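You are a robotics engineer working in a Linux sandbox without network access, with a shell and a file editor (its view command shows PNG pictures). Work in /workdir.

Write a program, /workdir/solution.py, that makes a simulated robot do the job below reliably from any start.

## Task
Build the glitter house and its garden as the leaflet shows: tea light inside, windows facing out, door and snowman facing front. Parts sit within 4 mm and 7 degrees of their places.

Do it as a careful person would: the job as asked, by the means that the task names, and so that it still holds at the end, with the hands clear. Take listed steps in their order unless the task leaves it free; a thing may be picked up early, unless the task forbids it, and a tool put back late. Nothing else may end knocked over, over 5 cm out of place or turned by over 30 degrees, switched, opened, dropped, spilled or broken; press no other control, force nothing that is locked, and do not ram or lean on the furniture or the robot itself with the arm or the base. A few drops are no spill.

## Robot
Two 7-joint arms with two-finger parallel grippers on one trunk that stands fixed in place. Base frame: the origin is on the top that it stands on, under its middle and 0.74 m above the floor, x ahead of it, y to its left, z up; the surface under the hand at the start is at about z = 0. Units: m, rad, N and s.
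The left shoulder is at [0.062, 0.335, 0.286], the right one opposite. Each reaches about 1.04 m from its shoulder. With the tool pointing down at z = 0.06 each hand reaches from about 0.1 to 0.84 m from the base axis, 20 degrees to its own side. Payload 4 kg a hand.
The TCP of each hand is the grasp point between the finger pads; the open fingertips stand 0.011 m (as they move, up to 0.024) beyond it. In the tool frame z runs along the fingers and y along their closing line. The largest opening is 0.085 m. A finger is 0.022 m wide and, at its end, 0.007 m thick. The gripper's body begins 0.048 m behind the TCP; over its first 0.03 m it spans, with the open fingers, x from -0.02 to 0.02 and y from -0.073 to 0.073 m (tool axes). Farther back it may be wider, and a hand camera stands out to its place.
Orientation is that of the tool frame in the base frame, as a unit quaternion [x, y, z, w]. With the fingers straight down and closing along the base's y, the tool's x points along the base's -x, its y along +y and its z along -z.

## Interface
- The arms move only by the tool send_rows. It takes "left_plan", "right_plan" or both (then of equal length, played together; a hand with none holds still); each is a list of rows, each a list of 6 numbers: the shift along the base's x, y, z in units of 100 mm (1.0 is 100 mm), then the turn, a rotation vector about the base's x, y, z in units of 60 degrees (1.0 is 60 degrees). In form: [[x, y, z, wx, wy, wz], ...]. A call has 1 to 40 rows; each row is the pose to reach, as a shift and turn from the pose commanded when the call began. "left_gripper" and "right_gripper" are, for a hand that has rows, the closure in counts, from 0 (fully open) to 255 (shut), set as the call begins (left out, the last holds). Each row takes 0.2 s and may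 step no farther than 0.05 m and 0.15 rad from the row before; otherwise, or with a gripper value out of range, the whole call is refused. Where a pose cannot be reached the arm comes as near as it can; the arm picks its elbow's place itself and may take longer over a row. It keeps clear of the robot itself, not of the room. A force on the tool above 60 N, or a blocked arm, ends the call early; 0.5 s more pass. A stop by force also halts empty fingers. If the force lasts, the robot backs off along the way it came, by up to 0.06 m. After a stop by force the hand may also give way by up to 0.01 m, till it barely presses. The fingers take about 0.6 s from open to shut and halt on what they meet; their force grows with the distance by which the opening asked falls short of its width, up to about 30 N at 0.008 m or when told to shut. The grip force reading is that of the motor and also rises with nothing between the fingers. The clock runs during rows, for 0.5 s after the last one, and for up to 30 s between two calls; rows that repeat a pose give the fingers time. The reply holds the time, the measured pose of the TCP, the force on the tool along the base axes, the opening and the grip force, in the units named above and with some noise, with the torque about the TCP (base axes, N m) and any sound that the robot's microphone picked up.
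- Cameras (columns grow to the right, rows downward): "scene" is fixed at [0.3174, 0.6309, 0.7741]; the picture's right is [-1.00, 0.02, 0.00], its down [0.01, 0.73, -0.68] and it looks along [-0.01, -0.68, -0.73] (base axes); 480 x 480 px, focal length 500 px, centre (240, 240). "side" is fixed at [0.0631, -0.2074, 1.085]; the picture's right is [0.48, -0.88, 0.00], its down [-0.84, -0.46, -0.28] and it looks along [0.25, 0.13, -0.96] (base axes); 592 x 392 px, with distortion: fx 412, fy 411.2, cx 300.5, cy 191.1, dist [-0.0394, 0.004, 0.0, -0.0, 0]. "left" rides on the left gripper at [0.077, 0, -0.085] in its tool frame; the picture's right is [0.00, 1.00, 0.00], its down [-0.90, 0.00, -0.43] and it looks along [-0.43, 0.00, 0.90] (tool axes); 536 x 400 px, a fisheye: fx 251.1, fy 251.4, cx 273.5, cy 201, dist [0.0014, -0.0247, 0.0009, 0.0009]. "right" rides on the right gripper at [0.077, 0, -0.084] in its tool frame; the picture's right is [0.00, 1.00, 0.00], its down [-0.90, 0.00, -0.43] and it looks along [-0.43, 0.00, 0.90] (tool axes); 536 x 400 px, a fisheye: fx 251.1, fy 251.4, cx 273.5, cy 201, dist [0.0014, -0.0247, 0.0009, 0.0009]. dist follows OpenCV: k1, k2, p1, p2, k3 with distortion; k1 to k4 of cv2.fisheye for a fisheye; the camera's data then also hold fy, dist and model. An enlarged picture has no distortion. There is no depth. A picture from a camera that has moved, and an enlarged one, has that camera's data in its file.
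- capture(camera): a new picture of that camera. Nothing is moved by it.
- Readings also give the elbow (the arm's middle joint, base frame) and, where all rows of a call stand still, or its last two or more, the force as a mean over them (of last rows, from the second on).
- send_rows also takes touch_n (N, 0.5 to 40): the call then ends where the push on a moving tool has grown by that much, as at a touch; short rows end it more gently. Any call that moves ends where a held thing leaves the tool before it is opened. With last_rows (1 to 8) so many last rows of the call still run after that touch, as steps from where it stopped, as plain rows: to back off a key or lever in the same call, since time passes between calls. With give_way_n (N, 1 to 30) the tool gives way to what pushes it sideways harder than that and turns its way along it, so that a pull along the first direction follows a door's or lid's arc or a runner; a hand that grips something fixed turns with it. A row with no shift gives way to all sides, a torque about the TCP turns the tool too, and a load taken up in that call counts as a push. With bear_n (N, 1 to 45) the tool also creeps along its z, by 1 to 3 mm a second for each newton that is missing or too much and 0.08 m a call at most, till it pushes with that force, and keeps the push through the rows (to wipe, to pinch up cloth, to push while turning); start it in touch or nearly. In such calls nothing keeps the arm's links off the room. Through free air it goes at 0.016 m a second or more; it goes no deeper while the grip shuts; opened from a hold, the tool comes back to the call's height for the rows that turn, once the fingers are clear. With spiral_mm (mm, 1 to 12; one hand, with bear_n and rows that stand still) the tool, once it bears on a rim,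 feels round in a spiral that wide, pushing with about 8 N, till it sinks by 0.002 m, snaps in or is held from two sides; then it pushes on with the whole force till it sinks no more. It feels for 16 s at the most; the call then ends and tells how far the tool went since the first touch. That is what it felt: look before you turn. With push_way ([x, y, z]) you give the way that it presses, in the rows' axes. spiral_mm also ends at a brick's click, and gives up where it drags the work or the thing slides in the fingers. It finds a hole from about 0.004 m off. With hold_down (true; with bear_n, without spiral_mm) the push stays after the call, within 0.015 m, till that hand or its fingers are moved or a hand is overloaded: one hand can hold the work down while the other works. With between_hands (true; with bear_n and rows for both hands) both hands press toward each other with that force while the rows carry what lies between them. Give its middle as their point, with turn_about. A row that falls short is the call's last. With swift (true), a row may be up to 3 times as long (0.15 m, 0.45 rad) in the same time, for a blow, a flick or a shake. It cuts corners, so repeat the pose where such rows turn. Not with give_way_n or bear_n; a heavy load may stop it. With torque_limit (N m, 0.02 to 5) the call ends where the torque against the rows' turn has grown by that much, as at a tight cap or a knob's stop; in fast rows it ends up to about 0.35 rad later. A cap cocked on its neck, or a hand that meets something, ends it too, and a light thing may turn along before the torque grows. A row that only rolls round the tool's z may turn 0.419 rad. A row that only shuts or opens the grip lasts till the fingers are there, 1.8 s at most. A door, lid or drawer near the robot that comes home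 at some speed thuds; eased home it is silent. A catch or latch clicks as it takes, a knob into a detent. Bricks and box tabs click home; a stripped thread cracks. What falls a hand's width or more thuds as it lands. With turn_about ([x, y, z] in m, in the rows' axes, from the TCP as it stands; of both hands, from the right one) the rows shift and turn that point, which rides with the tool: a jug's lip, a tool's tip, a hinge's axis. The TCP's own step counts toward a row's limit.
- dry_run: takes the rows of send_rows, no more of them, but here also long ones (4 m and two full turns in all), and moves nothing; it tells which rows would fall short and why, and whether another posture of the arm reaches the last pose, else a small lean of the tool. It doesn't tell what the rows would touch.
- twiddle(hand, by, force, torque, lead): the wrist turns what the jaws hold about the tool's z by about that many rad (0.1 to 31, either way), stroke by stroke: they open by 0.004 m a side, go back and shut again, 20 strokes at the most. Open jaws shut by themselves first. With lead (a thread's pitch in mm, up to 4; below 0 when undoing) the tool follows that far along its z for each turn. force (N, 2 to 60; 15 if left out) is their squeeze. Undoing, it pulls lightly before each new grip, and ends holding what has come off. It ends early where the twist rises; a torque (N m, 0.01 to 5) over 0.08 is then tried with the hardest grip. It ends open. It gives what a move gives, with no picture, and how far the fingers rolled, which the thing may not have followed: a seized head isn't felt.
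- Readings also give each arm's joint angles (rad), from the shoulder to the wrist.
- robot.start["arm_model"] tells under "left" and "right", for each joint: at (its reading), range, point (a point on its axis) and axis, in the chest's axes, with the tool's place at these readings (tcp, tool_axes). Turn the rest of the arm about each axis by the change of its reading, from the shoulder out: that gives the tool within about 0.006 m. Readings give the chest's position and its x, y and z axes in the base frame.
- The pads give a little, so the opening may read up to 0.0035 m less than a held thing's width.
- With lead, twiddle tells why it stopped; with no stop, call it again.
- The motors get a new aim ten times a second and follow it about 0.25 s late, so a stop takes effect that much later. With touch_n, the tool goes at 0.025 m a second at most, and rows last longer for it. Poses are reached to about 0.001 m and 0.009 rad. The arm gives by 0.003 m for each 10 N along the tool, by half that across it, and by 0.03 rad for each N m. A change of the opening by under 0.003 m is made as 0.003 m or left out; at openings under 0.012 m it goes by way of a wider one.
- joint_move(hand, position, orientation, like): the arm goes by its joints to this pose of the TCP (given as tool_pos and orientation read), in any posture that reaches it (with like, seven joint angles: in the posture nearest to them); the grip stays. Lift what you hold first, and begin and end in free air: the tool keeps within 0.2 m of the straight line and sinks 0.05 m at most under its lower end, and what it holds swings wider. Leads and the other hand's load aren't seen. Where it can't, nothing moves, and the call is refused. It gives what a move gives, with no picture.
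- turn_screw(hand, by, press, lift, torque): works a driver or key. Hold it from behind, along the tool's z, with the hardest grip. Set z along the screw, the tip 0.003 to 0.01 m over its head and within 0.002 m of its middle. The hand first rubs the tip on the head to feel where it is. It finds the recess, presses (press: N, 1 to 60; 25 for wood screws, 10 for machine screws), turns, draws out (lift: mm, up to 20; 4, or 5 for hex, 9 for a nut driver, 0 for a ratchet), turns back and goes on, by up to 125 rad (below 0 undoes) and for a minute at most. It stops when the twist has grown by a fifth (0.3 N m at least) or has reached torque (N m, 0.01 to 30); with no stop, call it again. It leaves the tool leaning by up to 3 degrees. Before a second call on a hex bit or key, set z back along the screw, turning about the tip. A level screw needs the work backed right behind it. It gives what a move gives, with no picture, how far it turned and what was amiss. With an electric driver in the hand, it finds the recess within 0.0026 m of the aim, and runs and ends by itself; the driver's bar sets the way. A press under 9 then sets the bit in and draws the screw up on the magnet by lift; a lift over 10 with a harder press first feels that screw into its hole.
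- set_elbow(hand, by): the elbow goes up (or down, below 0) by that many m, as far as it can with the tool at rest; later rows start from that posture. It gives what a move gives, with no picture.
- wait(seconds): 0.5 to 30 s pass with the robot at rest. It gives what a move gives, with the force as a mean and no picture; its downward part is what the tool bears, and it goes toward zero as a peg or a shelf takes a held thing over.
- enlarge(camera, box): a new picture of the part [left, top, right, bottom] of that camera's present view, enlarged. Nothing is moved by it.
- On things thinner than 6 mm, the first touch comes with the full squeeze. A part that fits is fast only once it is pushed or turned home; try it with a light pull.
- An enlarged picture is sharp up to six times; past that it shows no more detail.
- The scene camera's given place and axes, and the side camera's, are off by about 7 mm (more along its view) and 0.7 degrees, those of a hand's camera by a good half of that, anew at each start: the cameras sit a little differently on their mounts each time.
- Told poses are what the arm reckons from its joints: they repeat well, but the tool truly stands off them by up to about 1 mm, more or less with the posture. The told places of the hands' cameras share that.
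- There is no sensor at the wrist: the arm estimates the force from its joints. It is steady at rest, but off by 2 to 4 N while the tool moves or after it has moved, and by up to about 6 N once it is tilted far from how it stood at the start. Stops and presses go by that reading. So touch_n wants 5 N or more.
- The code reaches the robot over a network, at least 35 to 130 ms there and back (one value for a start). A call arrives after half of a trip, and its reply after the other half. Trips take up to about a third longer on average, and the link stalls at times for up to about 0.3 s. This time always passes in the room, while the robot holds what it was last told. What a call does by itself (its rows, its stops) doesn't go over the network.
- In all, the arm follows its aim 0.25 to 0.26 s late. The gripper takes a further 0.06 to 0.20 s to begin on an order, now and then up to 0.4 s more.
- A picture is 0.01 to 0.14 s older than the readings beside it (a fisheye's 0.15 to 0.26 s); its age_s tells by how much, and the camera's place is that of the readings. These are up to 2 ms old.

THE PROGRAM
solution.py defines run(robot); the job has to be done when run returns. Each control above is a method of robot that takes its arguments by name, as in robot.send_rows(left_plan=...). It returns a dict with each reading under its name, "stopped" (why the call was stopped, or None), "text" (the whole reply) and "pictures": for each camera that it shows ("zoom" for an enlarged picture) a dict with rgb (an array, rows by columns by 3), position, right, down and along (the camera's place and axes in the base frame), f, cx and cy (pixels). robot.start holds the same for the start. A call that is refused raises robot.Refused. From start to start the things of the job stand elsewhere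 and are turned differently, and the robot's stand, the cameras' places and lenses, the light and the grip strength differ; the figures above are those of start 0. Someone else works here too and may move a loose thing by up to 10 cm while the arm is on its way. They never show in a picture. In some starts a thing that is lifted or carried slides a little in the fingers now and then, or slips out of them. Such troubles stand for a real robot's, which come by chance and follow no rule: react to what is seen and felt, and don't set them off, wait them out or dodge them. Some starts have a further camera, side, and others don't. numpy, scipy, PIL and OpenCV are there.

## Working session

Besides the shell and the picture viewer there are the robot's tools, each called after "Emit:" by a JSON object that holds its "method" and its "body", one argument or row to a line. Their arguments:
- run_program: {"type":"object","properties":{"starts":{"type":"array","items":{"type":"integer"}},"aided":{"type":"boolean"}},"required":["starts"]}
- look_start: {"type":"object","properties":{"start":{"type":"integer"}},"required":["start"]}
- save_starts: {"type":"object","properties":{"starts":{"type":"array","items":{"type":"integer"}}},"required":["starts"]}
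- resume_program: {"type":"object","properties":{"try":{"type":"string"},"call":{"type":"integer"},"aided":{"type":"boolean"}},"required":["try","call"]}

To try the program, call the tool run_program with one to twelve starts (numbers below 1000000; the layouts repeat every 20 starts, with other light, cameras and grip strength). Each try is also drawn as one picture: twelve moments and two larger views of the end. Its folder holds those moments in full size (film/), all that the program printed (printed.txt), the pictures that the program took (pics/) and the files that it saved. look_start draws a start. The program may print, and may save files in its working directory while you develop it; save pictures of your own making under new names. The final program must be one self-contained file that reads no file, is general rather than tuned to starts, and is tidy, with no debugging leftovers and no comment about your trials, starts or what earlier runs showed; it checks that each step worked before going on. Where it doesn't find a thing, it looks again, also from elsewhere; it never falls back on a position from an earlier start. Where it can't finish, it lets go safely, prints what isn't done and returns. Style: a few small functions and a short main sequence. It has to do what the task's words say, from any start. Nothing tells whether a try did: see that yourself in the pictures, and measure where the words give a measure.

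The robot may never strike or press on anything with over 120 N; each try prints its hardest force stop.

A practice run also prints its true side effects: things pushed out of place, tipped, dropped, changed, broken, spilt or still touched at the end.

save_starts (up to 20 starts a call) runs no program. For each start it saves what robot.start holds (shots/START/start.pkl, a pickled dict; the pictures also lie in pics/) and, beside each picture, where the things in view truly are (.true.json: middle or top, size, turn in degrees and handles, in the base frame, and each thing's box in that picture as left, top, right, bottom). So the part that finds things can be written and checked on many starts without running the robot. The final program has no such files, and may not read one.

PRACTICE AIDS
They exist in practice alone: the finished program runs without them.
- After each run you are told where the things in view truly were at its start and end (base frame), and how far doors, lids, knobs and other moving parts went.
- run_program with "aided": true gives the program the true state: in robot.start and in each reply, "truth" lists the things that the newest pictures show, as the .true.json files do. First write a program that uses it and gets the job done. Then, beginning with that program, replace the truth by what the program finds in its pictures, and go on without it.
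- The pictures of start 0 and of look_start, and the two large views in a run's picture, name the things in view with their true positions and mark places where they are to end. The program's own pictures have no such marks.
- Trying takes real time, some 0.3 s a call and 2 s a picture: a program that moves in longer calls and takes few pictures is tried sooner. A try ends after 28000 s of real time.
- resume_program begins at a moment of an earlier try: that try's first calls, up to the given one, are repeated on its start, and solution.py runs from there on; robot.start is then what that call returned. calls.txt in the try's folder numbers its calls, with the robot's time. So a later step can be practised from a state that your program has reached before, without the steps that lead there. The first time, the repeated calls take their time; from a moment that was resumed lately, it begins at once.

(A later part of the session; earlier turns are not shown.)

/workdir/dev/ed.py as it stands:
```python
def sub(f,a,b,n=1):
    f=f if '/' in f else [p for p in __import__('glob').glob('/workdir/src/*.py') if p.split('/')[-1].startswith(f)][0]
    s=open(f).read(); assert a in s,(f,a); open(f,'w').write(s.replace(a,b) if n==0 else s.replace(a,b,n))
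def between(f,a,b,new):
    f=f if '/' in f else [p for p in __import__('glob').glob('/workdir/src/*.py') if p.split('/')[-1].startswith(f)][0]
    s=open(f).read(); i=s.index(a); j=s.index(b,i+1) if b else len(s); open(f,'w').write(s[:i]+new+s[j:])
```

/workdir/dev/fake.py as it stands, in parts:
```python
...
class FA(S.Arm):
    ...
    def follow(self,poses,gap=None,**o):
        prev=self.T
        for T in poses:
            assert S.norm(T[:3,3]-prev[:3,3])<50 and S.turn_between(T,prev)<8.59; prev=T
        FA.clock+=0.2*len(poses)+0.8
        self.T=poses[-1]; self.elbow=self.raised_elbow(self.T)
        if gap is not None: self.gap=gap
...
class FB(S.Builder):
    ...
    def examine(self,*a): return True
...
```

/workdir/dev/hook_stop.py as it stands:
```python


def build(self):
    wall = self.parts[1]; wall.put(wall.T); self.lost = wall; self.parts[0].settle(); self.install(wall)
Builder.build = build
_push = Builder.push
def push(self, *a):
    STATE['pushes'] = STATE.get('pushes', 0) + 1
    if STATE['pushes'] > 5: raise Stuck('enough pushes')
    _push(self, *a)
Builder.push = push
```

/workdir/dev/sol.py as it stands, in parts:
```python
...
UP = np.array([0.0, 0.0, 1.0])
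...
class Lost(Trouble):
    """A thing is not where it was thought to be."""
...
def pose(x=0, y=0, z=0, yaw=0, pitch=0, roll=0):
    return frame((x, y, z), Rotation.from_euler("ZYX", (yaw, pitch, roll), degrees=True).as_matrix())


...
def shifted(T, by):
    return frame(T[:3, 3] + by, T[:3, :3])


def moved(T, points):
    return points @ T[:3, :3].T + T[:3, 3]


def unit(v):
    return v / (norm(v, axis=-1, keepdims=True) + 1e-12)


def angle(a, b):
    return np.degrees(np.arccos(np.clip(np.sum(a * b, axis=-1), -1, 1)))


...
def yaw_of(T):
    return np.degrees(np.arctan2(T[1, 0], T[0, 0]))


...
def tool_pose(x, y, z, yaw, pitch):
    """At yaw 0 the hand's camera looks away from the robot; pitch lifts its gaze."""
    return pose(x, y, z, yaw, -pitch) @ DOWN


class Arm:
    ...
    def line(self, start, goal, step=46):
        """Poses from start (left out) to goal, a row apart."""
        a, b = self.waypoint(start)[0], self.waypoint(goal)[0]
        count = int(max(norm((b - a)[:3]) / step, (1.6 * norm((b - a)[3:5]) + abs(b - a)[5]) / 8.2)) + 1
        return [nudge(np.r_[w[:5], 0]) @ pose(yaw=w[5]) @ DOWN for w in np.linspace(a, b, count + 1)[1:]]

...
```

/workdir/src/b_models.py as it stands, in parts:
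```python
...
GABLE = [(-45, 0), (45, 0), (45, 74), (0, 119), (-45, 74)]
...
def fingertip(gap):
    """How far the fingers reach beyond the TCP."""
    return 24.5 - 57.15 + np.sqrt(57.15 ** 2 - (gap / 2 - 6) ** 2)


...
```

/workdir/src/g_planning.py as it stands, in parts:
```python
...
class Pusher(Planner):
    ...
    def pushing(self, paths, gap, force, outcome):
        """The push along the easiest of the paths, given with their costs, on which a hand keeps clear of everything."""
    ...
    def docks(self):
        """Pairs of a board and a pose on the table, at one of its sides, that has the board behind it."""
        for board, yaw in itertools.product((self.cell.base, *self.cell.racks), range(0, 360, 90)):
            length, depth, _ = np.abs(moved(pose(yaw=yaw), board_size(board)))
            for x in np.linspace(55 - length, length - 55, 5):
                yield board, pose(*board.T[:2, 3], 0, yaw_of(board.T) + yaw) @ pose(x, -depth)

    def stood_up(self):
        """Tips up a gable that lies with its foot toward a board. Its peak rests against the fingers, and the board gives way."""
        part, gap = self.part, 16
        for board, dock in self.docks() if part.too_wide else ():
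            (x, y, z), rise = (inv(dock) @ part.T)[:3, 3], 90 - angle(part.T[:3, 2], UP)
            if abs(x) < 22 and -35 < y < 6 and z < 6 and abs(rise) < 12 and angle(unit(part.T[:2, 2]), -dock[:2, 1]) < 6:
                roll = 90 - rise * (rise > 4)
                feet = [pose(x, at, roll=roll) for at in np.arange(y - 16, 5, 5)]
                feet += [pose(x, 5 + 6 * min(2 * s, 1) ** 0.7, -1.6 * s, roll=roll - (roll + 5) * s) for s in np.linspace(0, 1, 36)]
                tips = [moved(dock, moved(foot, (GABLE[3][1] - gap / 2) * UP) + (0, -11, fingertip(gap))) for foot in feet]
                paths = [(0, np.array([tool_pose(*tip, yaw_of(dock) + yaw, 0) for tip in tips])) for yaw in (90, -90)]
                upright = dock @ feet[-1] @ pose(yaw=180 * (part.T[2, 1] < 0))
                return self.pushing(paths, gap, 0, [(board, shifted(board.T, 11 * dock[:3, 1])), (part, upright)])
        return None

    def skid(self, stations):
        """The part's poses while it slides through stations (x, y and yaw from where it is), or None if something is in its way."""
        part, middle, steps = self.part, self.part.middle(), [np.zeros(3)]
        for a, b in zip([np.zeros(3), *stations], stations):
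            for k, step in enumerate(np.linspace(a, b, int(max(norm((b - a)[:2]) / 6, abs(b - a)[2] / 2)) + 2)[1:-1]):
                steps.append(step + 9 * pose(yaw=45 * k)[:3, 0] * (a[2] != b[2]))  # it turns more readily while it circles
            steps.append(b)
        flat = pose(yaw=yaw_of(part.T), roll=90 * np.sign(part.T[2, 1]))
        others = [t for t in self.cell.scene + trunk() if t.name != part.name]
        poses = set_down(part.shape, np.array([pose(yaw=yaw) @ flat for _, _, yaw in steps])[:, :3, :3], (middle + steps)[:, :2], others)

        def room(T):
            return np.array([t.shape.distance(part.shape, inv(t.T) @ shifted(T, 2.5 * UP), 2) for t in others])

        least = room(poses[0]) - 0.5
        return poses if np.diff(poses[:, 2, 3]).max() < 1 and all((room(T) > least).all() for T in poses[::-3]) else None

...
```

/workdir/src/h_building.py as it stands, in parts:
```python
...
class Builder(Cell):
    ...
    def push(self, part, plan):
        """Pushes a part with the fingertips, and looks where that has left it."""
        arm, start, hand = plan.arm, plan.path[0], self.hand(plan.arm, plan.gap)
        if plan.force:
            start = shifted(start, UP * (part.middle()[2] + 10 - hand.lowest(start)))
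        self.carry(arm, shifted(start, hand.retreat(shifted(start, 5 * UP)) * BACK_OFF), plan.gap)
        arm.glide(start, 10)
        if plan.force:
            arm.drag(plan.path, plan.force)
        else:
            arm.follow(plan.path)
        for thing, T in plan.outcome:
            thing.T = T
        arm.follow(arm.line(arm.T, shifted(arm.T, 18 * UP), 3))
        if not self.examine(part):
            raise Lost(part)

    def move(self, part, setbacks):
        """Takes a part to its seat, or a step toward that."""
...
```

```bash
cd /workdir; cat src/b_models.py; cat src/d_robot.py
```

```text
# ---------------------------------------------------------------- the kit

WHITE, CREAM, BEIGE, RED, BRICK, GREEN, TEAL, BLACK, AMBER, ORANGE, BROWN, WOOD, RACK, SLOT, ROBOT, UNKNOWN = range(16)

BASE_TOP, SLOT_FLOOR, RACK_TOP, RACK_SLOT_FLOOR, NOSE_HEIGHT = 20.0, 7.0, 16.5, 6.0, 7.8
BOARDS = ("base", "wall rack", "tree rack")
WALL_SLOTS = [(-50, y, 90.6, 3.6) for y in (92, 40, -20, -75)] + [(62, y, 60.6, 3.6) for y in (40, 92)]
TREE_SLOTS = [(-68, y, 26.6, 3.6) for y in (-85, -29, 27, 83)] + [(88, -75, 10.6, 10.6)]
GABLE = [(-45, 0), (45, 0), (45, 74), (0, 119), (-45, 74)]


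def cavities(slots, floor, top, colours):
    """The chamfers and shafts of slots, which are given by their middles and sizes."""
    def cavity(x, y, dx, dy, *levels):
        return np.vstack([box((x - dx / 2 - wider, x + dx / 2 + wider), (y - dy / 2 - wider, y + dy / 2 + wider), (z,))
                          for wider, z in levels])

    return ([(colours[0], cavity(*slot, (0, top - 1.2), (1.2, top))) for slot in slots]
            + [(colours[1], cavity(*slot, (0, floor), (0, top - 1.2))) for slot in slots])


def board_size(board):
    """Half its length and width, and its height."""
    return board.shape.solids[0].corners.max(0)


def rack_shape(slots):
    return Shape([(RACK, box((-110, 110), (-110, 110), (0, RACK_TOP)))], 5, cavities(slots, RACK_SLOT_FLOOR, RACK_TOP, (RACK, BROWN)))


def leaflet_shape():
    return Shape([(CREAM, np.array([(x, y, z) for x in (-212, 212) for y, z in ((0, 0), (148, 257), (200, 0))]))], 10)


def tray_shape():
    sides = [box((-135, 135), (112, 115), (0, 52)), box((132, 135), (-115, 115), (0, 52))]
    return Shape([(CREAM, p) for side in sides for p in (side, side * (-1, -1, 1))]
                 + [(CREAM, box((-132, 132), (-112, 112), (0, 4))), (RED, lathe([(80, 4), (70, 35), (30, 55)], 24))], 8)


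def base_shape():
    slots = [(0, -2, 90.6, 3.6), (0, 66, 90.6, 3.6), (-42.5, 32, 3.6, 60.6), (42.5, 32, 3.6, 60.6),
             (-100, 40, 26.6, 3.6), (-100, 40, 3.6, 26.6), (100, 34, 26.6, 3.6), (100, 34, 3.6, 26.6),
             (-78, -70, 90.6, 3.6), (78, -70, 90.6, 3.6), (-72, -30, 8.6, 8.6), (68, -28, 10.6, 10.6)]
    stones = [(BEIGE, lathe([(8, 20), (8, 20.3)], 10, at)) for at in ((3, -18), (-3, -36), (3, -54), (-3, -72))]
    ring = WHITE, lathe([(23.1, 20), (23.1, 25.8)], 24, (0, 32))
    shape = Shape([(WHITE, box((-140, 140), (-85, 85), (0, BASE_TOP))), ring, *stones], 5,
                  cavities(slots, SLOT_FLOOR, BASE_TOP, (WHITE, SLOT)))
    shape.edges = shape.edges[shape.edges[:, 2] > BASE_TOP - 1.5]  # the sides take on the table's colour, which blurs the lower edges
    return shape


def painted(colour, xs, zs, layer):
    return colour, box(xs, (-1.5 - 0.02 * layer, -1.48 - 0.02 * layer), zs)


def wall_shape(outline, windows, extras=()):
    panes = [painted(colour, (x - 9 + rim, x + 9 - rim), (z - 11 + rim, z + 11 - rim), 1 + rim / 2)
             for x, z in windows for colour, rim in ((CREAM, 0), (AMBER, 2))]
    return Shape([(CREAM, plate(outline, (-1.48, 1.48))), (RED, plate(outline, (-1.5, -1.48))), (BEIGE, plate(outline, (1.48, 1.5))),
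                  *panes, *extras], 3)


def door_wall_shape():
    door = [painted(CREAM, (-12, 12), (13, 55), 1), painted(GREEN, (-10, 10), (15, 53), 2)]
    canopy = WHITE, box((-15, 15), (-9.5, -1.5), (57, 60))
    return wall_shape(GABLE, [(-29.5, 42), (29.5, 42), (0, 86)], [*door, canopy])


def tree_shape(colour, slot_from_top):
    tiers = [(0, 13, 22, 13), (22, 29, 48, 17), (48, 24, 51.7, 22.3), (51.7, 22.3, 74, 12), (74, 18, 102, 5.5)]
    pieces = []
    for z0, w0, z1, w1 in tiers:
        if (z0 > 50) == slot_from_top:
            half = plate([(1.8, z0), (w0, z0), (w1, z1), (1.8, z1)])
            pieces += [half, mirrored(half)]
        else:
            pieces.append(plate([(-w0, z0), (w0, z0), (w1, z1), (-w1, z1)]))
    return Shape([(colour, p) for p in pieces], 3)


def fence_shape():
    pickets = [plate([(x - 4, 18), (x + 4, 18), (x + 4, 42.8), (x, 47.8), (x - 4, 42.8)]) for x in np.linspace(-41, 41, 7)]
    rails = [box((-45, 45), (-1.5, 1.5), zs) for zs in ((0, 18), (31, 37))]
    return Shape([(BROWN, p) for p in pickets + rails], 3)


def roof_shape():
    slope = plate([(0, 51.5), (51.5, 0), (52, 0), (52, 4), (0, 56)], (-44, 44))
    ribs = [plate([(0, 45.5), (45.5, 0), (51.5, 0), (0, 51.5)], ys) for ys in ((-42, -39), (39, 42))]
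    halves = [(WHITE, p) for half in [slope] + ribs for p in (half, mirrored(half))]
    return Shape(halves + [(BRICK, plate([(12, 44), (30, 26), (30, 78), (12, 78)], (-1, 17))),
                           (WHITE, box((11.2, 30.8), (-1.8, 17.8), (78, 80.6)))], 3)


def lamp_shape():
    def square(*levels):
        return np.vstack([box((-h, h), (-h, h), (z,)) for h, z in levels])
    return Shape([(BLACK, square((4.8, 0), (4.8, 26))), (BLACK, lathe([(2.8, 26), (2.8, 66.7)], 12)),
                  (AMBER, square((7.8, 66.7), (7.8, 84))), (BLACK, square((9.8, 84), (1.6, 93.2)))], 2)


def tea_light_shape():
    return Shape([(CREAM, lathe([(18.3, 0), (19, 0.7), (19, 17.3), (18.3, 18)], 24)),
                  (AMBER, lathe([(2.5, 18), (4.5, 23), (3.8, 29), (1, 37)], 10))], 2)


def body_shape():
    return Shape([(WOOD, lathe([(3, 0), (4, 1), (4, 12.5)], 12)), (WOOD, lathe([(2.5, 40), (2.5, 47), (1.6, 49)], 12)),
                  (CREAM, lathe([(9.5, 12.5), (13.8, 17.5), (15, 25.3), (13.8, 31.5), (9.2, 37.7)])),
                  (RED, lathe([(10.3, 37.7), (9.5, 40)]))], 1.6)


def head_shape():
    return Shape([(CREAM, lathe([(7, 0), (10, 3.5), (11, 8.8), (10.3, 13.3), (7.5, 17)])),
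                  (BLACK, lathe([(12, 17), (12, 18.5)])), (BLACK, lathe([(7.5, 18.5), (7.5, 29.8)])),
                  (ORANGE, moved(pose(z=NOSE_HEIGHT, roll=90), lathe([(2, 10.3), (0.2, 17.3)], 8)))], 1.4)


Grip = namedtuple("Grip", "T width cost dip", defaults=[0])
DIP = 1.3  # how much farther than planned the hand goes in, to be sure of a thin edge


def fingertip(gap):
    """How far the fingers reach beyond the TCP."""
    return 24.5 - 57.15 + np.sqrt(57.15 ** 2 - (gap / 2 - 6) ** 2)


def pinches(width, lowest, across=(0,), leans=range(-45, 46, 15), spins=(0,), at=(0, 0), cost=0):
    """Poses of the hand on an upright part, with the pads reaching down to the lowest level."""
    grips = []
    for x, lean, spin, flip in itertools.product(across, leans, spins, (0, 180)):
        pad = pose(x, 0, lowest + 11 * (abs(np.sin(np.radians(lean))) + np.cos(np.radians(lean))), pitch=180 + lean)
        hand = pose(*at, yaw=spin) @ pad @ pose(z=11 - fingertip(width), yaw=flip)
        grips.append(Grip(hand, width, cost + (lean / 15) ** 2 + abs(x) / 6))
    return grips


def edge_pinches(width, middle, closing, depth=1.5, sides=(0, 180)):
    """Poses of the hand on a part that lies on its face, with the fingertips at least a depth past its middle plane."""
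    return [Grip(pose(yaw=side) @ pose(*middle, roll=-90) @ pose(z=depth + deeper - DIP - fingertip(width), yaw=closing + flip),
                 width, cost, DIP) for side in sides for flip in (0, 180) for deeper, cost in ((7, 0), (3, 8), (0, 25))]


def waist_pinches(width, levels, depth):
    """Poses of the hand all round a part that rolls, with the fingertips down to a depth past its axis."""
    return [Grip(pose(z=level, yaw=spin, pitch=lean) @ pose(z=depth - fingertip(width), yaw=flip), width, 2 + k + abs(spin) / 5)
            for k, level in enumerate(levels)
            for lean, spin, flip in itertools.product(range(0, 360, 15), (0, -20, 20, -35, 35), (0, 180))]


def chance_pinches(part):
    """Poses of the hand, from about above, on any two opposite faces or corners of a part as it lies."""
    rng, shape, down, grips = np.random.default_rng(0), part.shape, -part.T[2, :3], []
    for k in range(6000):
        point = shape.cloud[rng.integers(len(shape.cloud))]
        closing = np.eye(3)[k % 3] if k % 2 else shape.faces[rng.integers(len(shape.faces)), 3:]
        along, lean, depth = unit(down - closing * (down @ closing)), rng.choice([0, 0, -20, 20, -40, 40]), rng.choice([1.5, 3, 6, 12])
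        if abs(down @ closing) > 0.6:
            continue
        tips = frame(point, np.column_stack([np.cross(closing, along), closing, along])) @ pose(pitch=lean) @ pose(z=depth)
        points = moved(inv(tips), shape.cloud)
        between, inner = (points[(np.abs(points[:, 0]) < 11 - rim) & (points[:, 2] < -0.8 * rim)] for rim in (0, 3))
        if not len(inner) or not 2.5 < np.ptp(between[:, 1]) < min(np.ptp(inner[:, 1]) + 1, OPEN - PLAY):
            continue
        low, high = between[:, 1].min(), between[:, 1].max()
        first, second = (between[np.abs(between[:, 1] - side) < 0.6].mean(0) for side in (low, high))
        if angle(unit(second - first), (0, 1, 0)) < 15 or high - low < 5:
            width, lever = round(high - low), norm((moved(inv(tips), shape.middle) - first)[::2])
            grips += [Grip(inv(part.level()) @ tips @ pose(0, (low + high) / 2, -fingertip(width) - DIP, flip), width,
                           10 + lever / 3 + abs(lean) / 10 + 30 / (1 - first[2]), DIP) for flip in (0, 180)]
    return grips[:1200]


def circling(rim):
    """A way down past a rim at some height over the seat, in narrowing circles, so that the part finds its slot."""
    return [pose(z=rim + 0.8 - 3.6 * share, yaw=60 * k) @ pose(2 - 1.1 * share, yaw=-60 * k)
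            for k, share in enumerate(np.linspace(0, 1, 24))]


def hooking():
    """The roof's way down: its back rib first draws the back gable upright, as the gables may lean apart."""
    return [pose(0, y, 50 + z, roll=roll) @ pose(z=-50) for y, z, roll in ((3.5, 12, -5), (3.5, 4, -5), (-2.5, 4, -5), (-2.5, 1, 0))]


class Part(Thing):
    """A piece of the kit: where it sits on its support, by which turns it may sit there, and how it can be gripped.

    rests lists how it may lie about: the tilt of its axis, and by how much it may be rolled about that.
    Spare grips serve only to pick it up, to be gripped anew.
    squeeze is how far the fingers are asked to shut beyond its width: little for what a hard grip would crush.
    """

    def __init__(self, name, shape, support, seat, grips, turns=(0,), rests=((90, 0), (-90, 0), (0, 0)), rack=None, slot=np.eye(4)):
        super().__init__(name, shape, slot, rack)
        self.support, self.seats, self.grips, self.rests = support, [seat @ pose(yaw=turn) for turn in turns], grips, rests
        self.round, self.rack, self.rack_slots = len(turns) > 4, rack, [slot, slot @ pose(yaw=180)] * bool(rack)
        self.rolls, self.spare_grips, self.squeeze, self.watched_from = rests[1][0] in range(80, 91), [], np.inf, []
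        self.too_wide = np.ptp(shape.corners, axis=0)[::2].min() > OPEN
        self.freedom, self.pauses, self.way_in, self.slack = (4, 4, 4, 5, 5, 0 if self.rolls else 6), [18], circling(13), (4.5, 7)

    def slots(self):
        """Its poses in all places that take it; a part with a long foot may also have tipped over the end of its slot."""
        places = [self.rack.T @ slot for slot in self.rack_slots] + [self.support.T @ seat for seat in self.seats]
        foot = self.shape.outline[self.shape.outline[:, 2] < 0.1, 0].max()
        tipped = [pose(way * (foot - 12 * np.tan(np.radians(tilt))), pitch=way * tilt) @ pose(-way * foot)
                  for way in (1, -1) for tilt in range(8, 64, 3) if self.rack and foot > 20]
        return places + [place @ tip for place in places for tip in tipped]

    def level(self):
        """The turn about its own axis that makes a grip close level on a round part, however it lies."""
        return pose(yaw=np.degrees(np.arctan2(self.T[2, 1], self.T[2, 0])) * self.rolls)

    def straightened(self):
        """Its pose, less a slight lean: gripped at that lean, it would jam in its slot."""
        return pose(*self.T[:3, 3], yaw_of(self.T)) if angle(self.T[:3, 2], UP) < 4 else self.T

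    def sits_in(self, support, seat):
        goal = support.T @ seat
        turn = angle(self.T[:3, 2], goal[:3, 2]) if self.round else turn_between(self.T, goal)
        return norm(self.middle() - moved(goal, self.shape.middle)) < self.slack[0] and turn < self.slack[1]

    def settle(self):
        """Lets it ride on what it now sits in, and tells whether that is its support."""
        places = [(self.support, seat) for seat in self.seats] + [(self.rack, slot) for slot in self.rack_slots]
        self.carrier, self.local = next((place for place in places if self.sits_in(*place)), (None, self.T))
        return self.carrier is self.support


def kit(base, wall_rack, tree_rack):
    """The parts in the leaflet's order."""
    hands, around, one_way = ("left", "right"), range(0, 360, 30), range(0, 61, 15)
    side, along_fence = [(-30, 0), (30, 0), (30, 72), (-30, 72)], (0, -14, 14, -27, 27, -36, 36)

    def racked(name, shape, seat, grips, rack, slot, turns=(0,), support=base):
        return Part(name, shape, support, seat, grips, turns, rack=rack, slot=pose(*slot[:2], RACK_SLOT_FLOOR))

    def slot(x, y, yaw=0):
        return pose(x, y, SLOT_FLOOR, yaw)

    light = Part("tea light", tea_light_shape(), base, pose(0, 32, BASE_TOP),
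                 pinches(38, 8.5, (0, 4), one_way, around), around, [(0, 0), (90, 0), (133, 0)])
    gables = [racked("back wall", wall_shape(GABLE, [(-20, 45), (20, 45)]), slot(0, 66, 180), pinches(3, 78),
                     wall_rack, WALL_SLOTS[0]),
              racked("door wall", door_wall_shape(), slot(0, -2), pinches(3, 78), wall_rack, WALL_SLOTS[1])]
    sides = [racked(f"{name} wall", wall_shape(side, [(-14, 45), (14, 45)]), slot(42.5 * sign, 32, 90 * sign),
                    pinches(3, 40, (0, -7, 7)) + pinches(3, 52, (0, -7, 7), cost=6), wall_rack, place)
             for name, sign, place in zip(hands, (-1, 1), WALL_SLOTS[4:])]
    roof = Part("roof", roof_shape(), base, pose(0, 32, 74.5),
                pinches(20, 52, at=(21, 8)) + pinches(20, 60, spins=(0, 90), at=(21, 8), cost=4),
                rests=[(0, 0), (11, 180), (90, 0), (-90, 0), (105, 180), (130, 180)])
    greens = [racked(f"{name} green tree half", tree_shape(GREEN, True), slot(*at), pinches(3, 62), tree_rack, place, (0, 180))
              for name, at, place in zip(hands, ((-100, 40), (100, 34)), TREE_SLOTS)]
    teals = [racked(f"{name} teal tree half", tree_shape(TEAL, False), np.eye(4), pinches(3, 68, (-16.5, 16.5)), tree_rack, place,
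                    (90, -90), green) for name, green, place in zip(hands, greens, TREE_SLOTS[2:])]
    lamp = racked("street lamp", lamp_shape(), slot(68, -28), pinches(20, 58, spins=(0, 90)) + pinches(20, 68, spins=(0, 90), cost=6),
                  tree_rack, TREE_SLOTS[4], (0, 180, 90, -90))
    body = Part("snowman body", body_shape(), base, pose(-72, -30, 8.5),
                pinches(30, 16, (0, 4), one_way, around), around, [(0, 0), (90, 0), (59, 0), (115, 0)])
    head = Part("snowman head", head_shape(), body, pose(z=40), pinches(23, 4, (0, 3, 6), one_way, around)
                + pinches(15, 20, (0, 3), one_way, around, cost=4) + pinches(15, 20, (6,), one_way, around, cost=15),
                rests=[(0, 0), (85, 180)])
    fences = [racked(f"{name} fence", fence_shape(), slot(x, -70), pinches(3, 19, along_fence), wall_rack, place, (0, 180))
              for name, x, place in zip(hands, (-78, 78), WALL_SLOTS[2:])]
    gables[1].spare_grips = edge_pinches(30, (0, 0, 58.5), 90, -1.5, [0])
    lamp.spare_grips = edge_pinches(10, (0, 0, 12), 90, 4, range(0, 360, 90))
    roof.spare_grips = [grip._replace(T=pose(yaw=side) @ pose(36, 0, 17.8, 0, 135) @ pose(yaw=90) @ grip.T)
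                        for side in (0, 180) for grip in pinches(3, 0, (0, -20, 20))]
    light.way_in, body.way_in, head.way_in, roof.way_in = circling(5.8), circling(11.5), [], hooking()
    head.slack, roof.slack = (3.5, 5), (3.5, 3)
    light.spare_grips, body.spare_grips = waist_pinches(38, (9, 3, 15), 7), waist_pinches(30, (25,), 8)
    head.spare_grips = waist_pinches(22, (8.8,), 6)
    light.squeeze = 5.5
    for wall in sides:
        wall.twin = pose(z=72, pitch=180)
        wall.spare_grips = edge_pinches(60, (0, 0, 14), 90) + [grip._replace(T=wall.twin @ grip.T) for grip in pinches(3, 52)]
    for half in greens + teals:
        half.spare_grips = edge_pinches(26, (0, 0, 9), 90)
    for teal in teals:
        teal.pauses = [56, 18]
    for fence in fences:
        fence.spare_grips = [grip for x in (-34, -20.5, 20.5, 34) for grip in edge_pinches(46, (x, 0, 23), 0)]
        fence.rack_slots += [slot for gable in gables for slot in gable.rack_slots]
    return [light, *gables, *sides, roof, *greens, *teals, lamp, body, head, *fences]


# ---------------------------------------------------------------- the robot

DOWN = pose(pitch=180)
UPPER_ARM, FOREARM, WRIST, OPEN = 420.0, 314.0, 310.0, 85.6
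ELBOW_UP = [-0.17, 0.2, 0, 1.55, 0, 1.4, -1.4]  # joint angles, rad


@lru_cache(None)
def hand_shape(gap):
    inner, tip, knuckle = gap / 2, fingertip(gap), 62 + gap * 0.155

    def level(z, half_width, y0, y1):
        return box((-half_width, half_width), (y0, y1), (z,))

    finger = [np.vstack([level(tip, 11, inner, inner + 7), level(tip - 6.5, 11.5, inner, inner + 12.5),
                         level(tip - 39, 12.5, inner, inner + 12.5)]),
              np.vstack([level(tip - 39, 19, inner + 1, inner + 18), level(tip - 46, 19, inner, inner + 31), level(-60, 19, 5, 25)]),
              np.vstack([level(tip - 46, 14, inner + 10, inner + 31), level(gap * 0.3 - 60, 14, knuckle - 15, knuckle),
                         level(-92, 14, 20, knuckle), level(-110, 14, 20, 40)])]
    body = [np.vstack([level(-48, 19, -20, 20), level(-97, 32, -38, 38)]), lathe([(39, -97), (39, -135), (47, -160), (47, -350)], 12),
            box((-56, -30), (-16, 16), (-121, -82)), box((30, 88), (-15, 15), (-125, -89)), box((30, 82), (-46, 46), (-172, -133))]
    return Shape([(ROBOT, p) for p in finger + [f * (1, -1, 1) for f in finger] + body], 14)


def pads_shape(gap):
    """The finger pads as their own camera sees them."""
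    tip = fingertip(gap)
    pad = np.array([(x, y, z) for x, y in ((-11, 0), (9, 0), (11, 1.2), (11, 7.5), (-11, 7.5)) for z in (-37.5, 0)])
    finger = [(BLACK, pad), (ROBOT, box((-12, 12), (7, 14), (-45, -5))), (ROBOT, box((-19, 19), (-1, 20), (-70, -35)))]
    return Shape([(colour, (p + (0, gap / 2, tip)) * (1, side, 1)) for colour, p in finger for side in (1, -1)], 1.5)


@lru_cache(None)
def trunk():
    columns = [lathe([(48, 0), (48, 200), (55, 290), (40, 345)], 16, (60, y)) for y in (-331, 331)]
    mast = [lathe([(45, 0), (45, 90)], 12), box((-130, 60), (-28, 28), (90, 135)), box((-130, 25), (-22, 22), (135, 700))]
    return [Thing("trunk", Shape([(ROBOT, p)], 5)) for p in columns + mast]


def tool_pose(x, y, z, yaw, pitch):
    """At yaw 0 the hand's camera looks away from the robot; pitch lifts its gaze."""
    return pose(x, y, z, yaw, -pitch) @ DOWN


class Arm:
    """One arm with its gripper and camera."""

    def __init__(self, robot, side):
        self.robot, self.side, self.sign = robot, side, 1 if side == "left" else -1
        self.shoulder = np.add(robot.start["chest position"], robot.start["arm_model"][side]["point"][1]) * 1000
        self.read(robot.start)
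        self.lens = robot.start["pictures"][side]
        self.mount = inv(self.T) @ camera_pose(self.lens)
        self.correction, self.white, self.width = np.eye(4), np.full(3, 200.0), OPEN
        self.home = tool_pose(450, 400 * self.sign, 330, -90 * self.sign, 0)

    def read(self, reply):
        position, turn, gap, elbow = (np.array(reply[f"{self.side}_{k}"]) for k in ("tool_pos", "orientation", "finger_gap", "elbow"))
        self.T = frame(position * 1000, Rotation.from_quat(turn).as_matrix())
        self.gap, self.elbow = float(np.clip(gap * 1000, 0, OPEN)), elbow * 1000
        return reply["stopped"]

    def call(self, control, **arguments):
        try:
            return getattr(self.robot, control)(**arguments)
        except self.robot.Refused as refusal:
            raise Trouble(f"{control} was refused: {refusal}") from refusal

    def links(self, T, elbow):
        return Shape([(ROBOT, rod(moved(T, -WRIST * UP), elbow, 48)), (ROBOT, rod(elbow, self.shoulder, 55))], 30)

    def parts(self):
        return [Thing("hand", hand_shape(round(self.gap)), self.T), Thing("links", self.links(self.T, self.elbow))]

    def waypoint(self, T):
        """Position, lean and yaw of a pose, and the twist of the wrist there. The yaw never wraps within the wrist's range."""
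        lean = unit(np.cross(-UP, T[:3, 2]))[:2] * angle(-UP, T[:3, 2])
        x, y, _ = T[:3, 1] @ nudge(np.r_[0, 0, 0, lean, 0])[:3, :3]
        ahead, left, _ = moved(T, -WRIST * UP) - self.shoulder
        neutral = np.degrees(np.arctan2(left, ahead)) + 180
        twist = (np.degrees(np.arctan2(-x, y)) - neutral + 180) % 360 - 180
        return np.r_[T[:3, 3], lean, neutral + twist], twist

    def raised_elbow(self, T):
        to_wrist = moved(T, -WRIST * UP) - self.shoulder
        along = min(UPPER_ARM, (UPPER_ARM ** 2 - FOREARM ** 2 + to_wrist @ to_wrist) / (2 * norm(to_wrist)))
        up = unit(UP - unit(to_wrist) * unit(to_wrist)[2])
        return self.shoulder + unit(to_wrist) * along + up * np.sqrt(max(0, UPPER_ARM ** 2 - along ** 2))

    def strain(self, T):
        """How near a pose is to the limits of the arm, which lie at 1."""
        wrist = moved(T, -WRIST * UP)
        bend = angle(unit(wrist - self.raised_elbow(T)), T[:3, 2])
        behind_mast = 1 - max(wrist[0] + 70, wrist[1] * self.sign - 60) / 120
        return max(abs(self.waypoint(T)[1]) / 155, bend / 112, abs(norm(wrist - self.shoulder) - 480) / 228, behind_mast)

    def effort(self, T):
        strain = self.strain(T)
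        return (max(0, strain - 0.6) * 12) ** 2 + norm(T[:2, 3] - self.home[:2, 3]) / 150 if strain < 1 else np.inf

    def line(self, start, goal, step=46):
        """Poses from start (left out) to goal, a row apart."""
        a, b = self.waypoint(start)[0], self.waypoint(goal)[0]
        count = int(max(norm((b - a)[:3]) / step, (1.6 * norm((b - a)[3:5]) + abs(b - a)[5]) / 8.2)) + 1
        return [nudge(np.r_[w[:5], 0]) @ pose(yaw=w[5]) @ DOWN for w in np.linspace(a, b, count + 1)[1:]]

    def rows(self, poses):
        rows, turn = [], np.zeros(3)
        for T in poses:
            short = Rotation.from_matrix(T[:3, :3] @ self.T[:3, :3].T).as_rotvec()
            turn = min(short, short - 2 * np.pi * unit(short), key=lambda way: norm(way - turn))
            rows.append([*((T[:3, 3] - self.T[:3, 3]) / 100).tolist(), *(turn * 3 / np.pi).tolist()])
        return rows

    def reaches(self, poses):
        rows = self.rows(poses)[::-1][::len(poses) // 40 + 1][::-1]
        try:
            return "fall short" not in self.call("dry_run", **{f"{self.side}_plan": rows})["text"]
        except Trouble:
            return False

    def follow(self, poses, gap=None, **options):
        """Moves through the poses and rests at the last. Returns why it stopped early, if it did."""
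        poses = [*poses, poses[-1]]
        if gap is not None:
            options[f"{self.side}_gripper"] = int(np.clip(round(255 * (1 - gap / OPEN)), 0, 255))
        while poses:
            count = next((k for k, T in enumerate(poses) if k == 40 or turn_between(self.T, T) > 170), len(poses))
            stopped = self.read(self.call("send_rows", **{f"{self.side}_plan": self.rows(poses[:count])}, **options))
            if stopped:
                return stopped
            if norm(self.T[:3, 3] - poses[count - 1][:3, 3]) > 8 or turn_between(self.T, poses[count - 1]) > 4:
                return "the arm fell short"
            poses = poses[count:]
        return None

    def go(self, poses, gap=None):
        stopped = self.follow(poses, gap)
        if stopped:
            raise Trouble(stopped)

    def glide(self, goal, step=12):
        self.go(self.line(self.T, goal, step))

    def drag(self, poses, force):
        """Follows the poses at whatever height the fingertips bear down with the force."""
        self.follow([self.T] * 6, bear_n=force)
        for k in range(0, len(poses), 36):
            if self.follow([self.T] * 2 + [shifted(T, UP * (self.T - T)[2, 3]) for T in poses[k:k + 36]], bear_n=force):
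                break

    def fingers(self, gap):
        stopped = self.follow([self.T] * 3, gap)
        if stopped and self.gap < gap - 6:
            raise Trouble(stopped)

    def holds(self, part):
        """Shuts the fingers as hard as the part can bear, and tells whether they halt on it."""
        asked = max(0, self.width - part.squeeze)
        self.follow([self.T] * 3, asked)
        return self.gap > asked + 1.2

    def reset_posture(self):
        position, turn = self.home[:3, 3] / 1000, Rotation.from_matrix(self.home[:3, :3]).as_quat()
        self.read(self.call("joint_move", hand=self.side, position=position.tolist(), orientation=turn.tolist(), like=ELBOW_UP))

    def camera(self):
        return self.T @ self.mount

    def picture(self, point, radius):
        """An enlarged picture of what lies within the radius of a point."""
        x, y, z = moved(inv(self.camera()), point)
        half = np.clip(np.arctan2(radius, norm((x, y, z))) * self.lens["f"], 16, 130)
        centre = unit(np.array([x, y])) * np.arctan2(np.hypot(x, y), z) * self.lens["f"] + (self.lens["cx"], self.lens["cy"])
        centre = np.clip(centre, half, np.array(self.lens["rgb"].shape[1::-1]) - half)
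        return self.call("enlarge", camera=self.side, box=[int(v) for v in (*centre - half, *centre + half)])["pictures"]["zoom"]

    def locate_camera(self):
        """Finds where the camera truly sits on the hand, by the open fingers."""
        view, pads = View(self.picture(self.T[:3, 3], 50), self), Thing("pads", pads_shape(self.gap), self.T)
        balance_white(self, [view])
        refine([view], [(pads, np.zeros(6))], [], (12, 8, 4, 2, 1, 0.6), [([view], (6, 6, 6, 0, 0, 0))])
        self.correction = inv(view.told) @ view.local
```

```bash
cd /workdir; ls runs | tail -8; grep TRIAL runs/041*/log.txt | cut -c1-200; echo; grep TRIAL runs/040*/log.txt | cut -c1-200; ls runs/045_start205 runs/045_start205/pics | head -30
```

```text
040_start14
040_start69
040_start9
041_start9
042_start9
043_start205
044_start205
045_start205
 129  259.7 TRIAL side 0.0 down [1.6, 0.4, 1.7] 0.0
 132  263.9 TRIAL 6 None (84, array([ -3., -57.,   8.])) rack [ 0. -2.  0.] 0.0
 134  266.0 TRIAL 20 None (70, array([ -2., -52.,  22.])) rack [ 0. -4.  0.] 0.0
 136  269.5 TRIAL 50 None (39, array([ -2., -31.,  47.])) rack [ 0. -8.  0.] 0.0
 138  274.1 TRIAL 95 None (7, array([-2., 12., 59.])) rack [ 0. -8.  0.] 0.0
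 141  277.6 TRIAL end 8

runs/040_start14/log.txt: 105  225.1 TRIAL drag 8 [-30.0, 20.0, 0.0] -> [-26.0, 14.0, 0.0] None
runs/040_start14/log.txt: 112  240.1 TRIAL drag 8 [0.0, 0.0, 25.0] -> [2.0, -1.0, 3.0] None
runs/040_start14/log.txt: 118  250.3 TRIAL drag 8 [26.0, -46.0, -2.0] -> [-29.0, -59.0, 1.0] the arm fell short
runs/040_start14/log.txt: 124  261.0 TRIAL drag 8 [55.0, 14.0, -3.0] -> [37.0, 9.0, -3.0] the arm fell short
runs/040_start14/log.txt: 132  280.3 TRIAL flip (2.5, 2.5, 94) None tilt 90 [-18. -59.   2.] rack moved [ 0. -1.  0.]
runs/040_start69/log.txt: 105  221.8 TRIAL drag 8 [-28.0, 22.0, -0.0] -> [-22.0, 15.0, -0.0] None
runs/040_start69/log.txt: 111  232.4 TRIAL drag 8 [0.0, 0.0, 25.0] -> [1.0, -0.0, 1.0] None
runs/040_start69/log.txt: 117  243.6 TRIAL drag 8 [23.0, -50.0, -1.0] -> [18.0, -36.0, 0.0] None
runs/040_start69/log.txt: 123  253.3 TRIAL drag 8 [5.0, -13.0, -1.0] -> [3.0, -6.0, -1.0] None
runs/040_start69/log.txt: 131  273.4 TRIAL flip (2.5, 2.5, 94) None tilt 90 [ -3. -59.   2.] rack moved [ 0. -3.  0.]
runs/040_start9/log.txt: 105  218.8 TRIAL drag 8 [-28.0, 22.0, 0.0] -> [-24.0, 15.0, -1.0] None
runs/040_start9/log.txt: 111  228.9 TRIAL drag 8 [0.0, 0.0, 25.0] -> [-1.0, 1.0, 2.0] None
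runs/040_start9/log.txt: 117  238.6 TRIAL drag 8 [25.0, -50.0, -1.0] -> [22.0, -41.0, -1.0] None
runs/040_start9/log.txt: 123  248.9 TRIAL drag 8 [2.0, -9.0, -0.0] -> [1.0, -3.0, -1.0] None
runs/040_start9/log.txt: 131  268.9 TRIAL flip (2.5, 2.5, 94) None tilt 90 [ -2. -59.   2.] rack moved [ 0. -1.  0.]
runs/045_start205:
calls.txt
film
film.png
log.txt
pics
printed.txt
snaps.pkl
solution.py

runs/045_start205/pics:
170_zoom.json
170_zoom.png
175_zoom.json
175_zoom.png
179_zoom.json
179_zoom.png
183_zoom.json
183_zoom.png
186_zoom.json
186_zoom.png
200_zoom.json
200_zoom.png
203_zoom.json
203_zoom.png
216_zoom.json
216_zoom.png
221_zoom.json
221_zoom.png
224_zoom.json
```

```bash
cd /workdir/dev; cat > _e.py <<'EOF'
from ed import *
between('g','    def stood_up(self):','    def skid(self, stations):','''    def stood_up(self):
        """Tips up a gable that lies with its foot toward a board. Its peak rests against the fingers, and the board gives way."""
        part, peak = self.part, GABLE[3][1] * UP
        for board, dock in self.docks() if part.too_wide else ():
            (_, y, z), (x, _, _) = moved(inv(dock) @ part.T, np.array([0 * UP, peak]))
            rise = 90 - angle(part.T[:3, 2], UP)
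            if abs(x) < 22 and -35 < y < 6 and z < 6 and abs(rise) < 12 and angle(unit(part.T[:2, 2]), -dock[:2, 1]) < 6:
                roll = 90 - rise * (rise > 4)
                feet = [pose(x, at, roll=roll) for at in (*np.arange(y - 16, -6, 5), *range(-5, 2))]
                feet += [pose(x, 2 + min(15 * s, 11), -1.6 * s, roll=roll - (roll + 5) * s ** 2) for s in np.linspace(0, 1, 39)]
                tips = [moved(dock, moved(foot, peak) + (0, -11, fingertip(0))) for foot in feet]
                paths = [(0, np.array([tool_pose(*tip, yaw_of(dock) + yaw, 0) for tip in tips])) for yaw in (90, -90)]
                upright = dock @ feet[-1] @ pose(yaw=180 * (part.T[2, 1] < 0))
                return self.pushing(paths, 0, 0, [(board, shifted(board.T, 13 * dock[:3, 1])), (part, upright)])
        return None

''')
sub('h','''        else:
            arm.follow(plan.path)
        for thing, T in plan.outcome:
            thing.T = T
        arm.follow(arm.line(arm.T, shifted(arm.T, 18 * UP), 3))
        if not self.examine(part):
            raise Lost(part)
''','''        else:
            arm.follow(plan.path[:-39] or [arm.T])
            arm.follow(plan.path[-39:])  # in one call, as the pressure fades in a pause
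        for thing, T in plan.outcome:
            thing.T = T
        arm.follow(arm.line(arm.T, shifted(arm.T, 18 * UP), 3))
        for thing, _ in plan.outcome:
            if not self.examine(thing):
                raise Lost(thing)
''')
EOF
cat ed.py; python3 _e.py; grep -n "def skid" -B3 ../src/g_planning.py | head; sed -i 's/> 5: raise/> 3: raise/' hook_stop.py; python3 build.py x hook.py /tmp/res.py hook_stop.py
```

```text
def sub(f,a,b,n=1):
    f=f if '/' in f else [p for p in __import__('glob').glob('/workdir/src/*.py') if p.split('/')[-1].startswith(f)][0]
    s=open(f).read(); assert a in s,(f,a); open(f,'w').write(s.replace(a,b) if n==0 else s.replace(a,b,n))
def between(f,a,b,new):
    f=f if '/' in f else [p for p in __import__('glob').glob('/workdir/src/*.py') if p.split('/')[-1].startswith(f)][0]
    s=open(f).read(); i=s.index(a); j=s.index(b,i+1) if b else len(s); open(f,'w').write(s[:i]+new+s[j:])
186-                return self.pushing(paths, 0, 0, [(board, shifted(board.T, 13 * dock[:3, 1])), (part, upright)])
187-        return None
188-
189:    def skid(self, stations):
--
203-        least = room(poses[0]) - 0.5
204-        return poses if np.diff(poses[:, 2, 3]).max() < 1 and all((room(T) > least).all() for T in poses[::-3]) else None
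205-
206:    def skids(self, routes):
```

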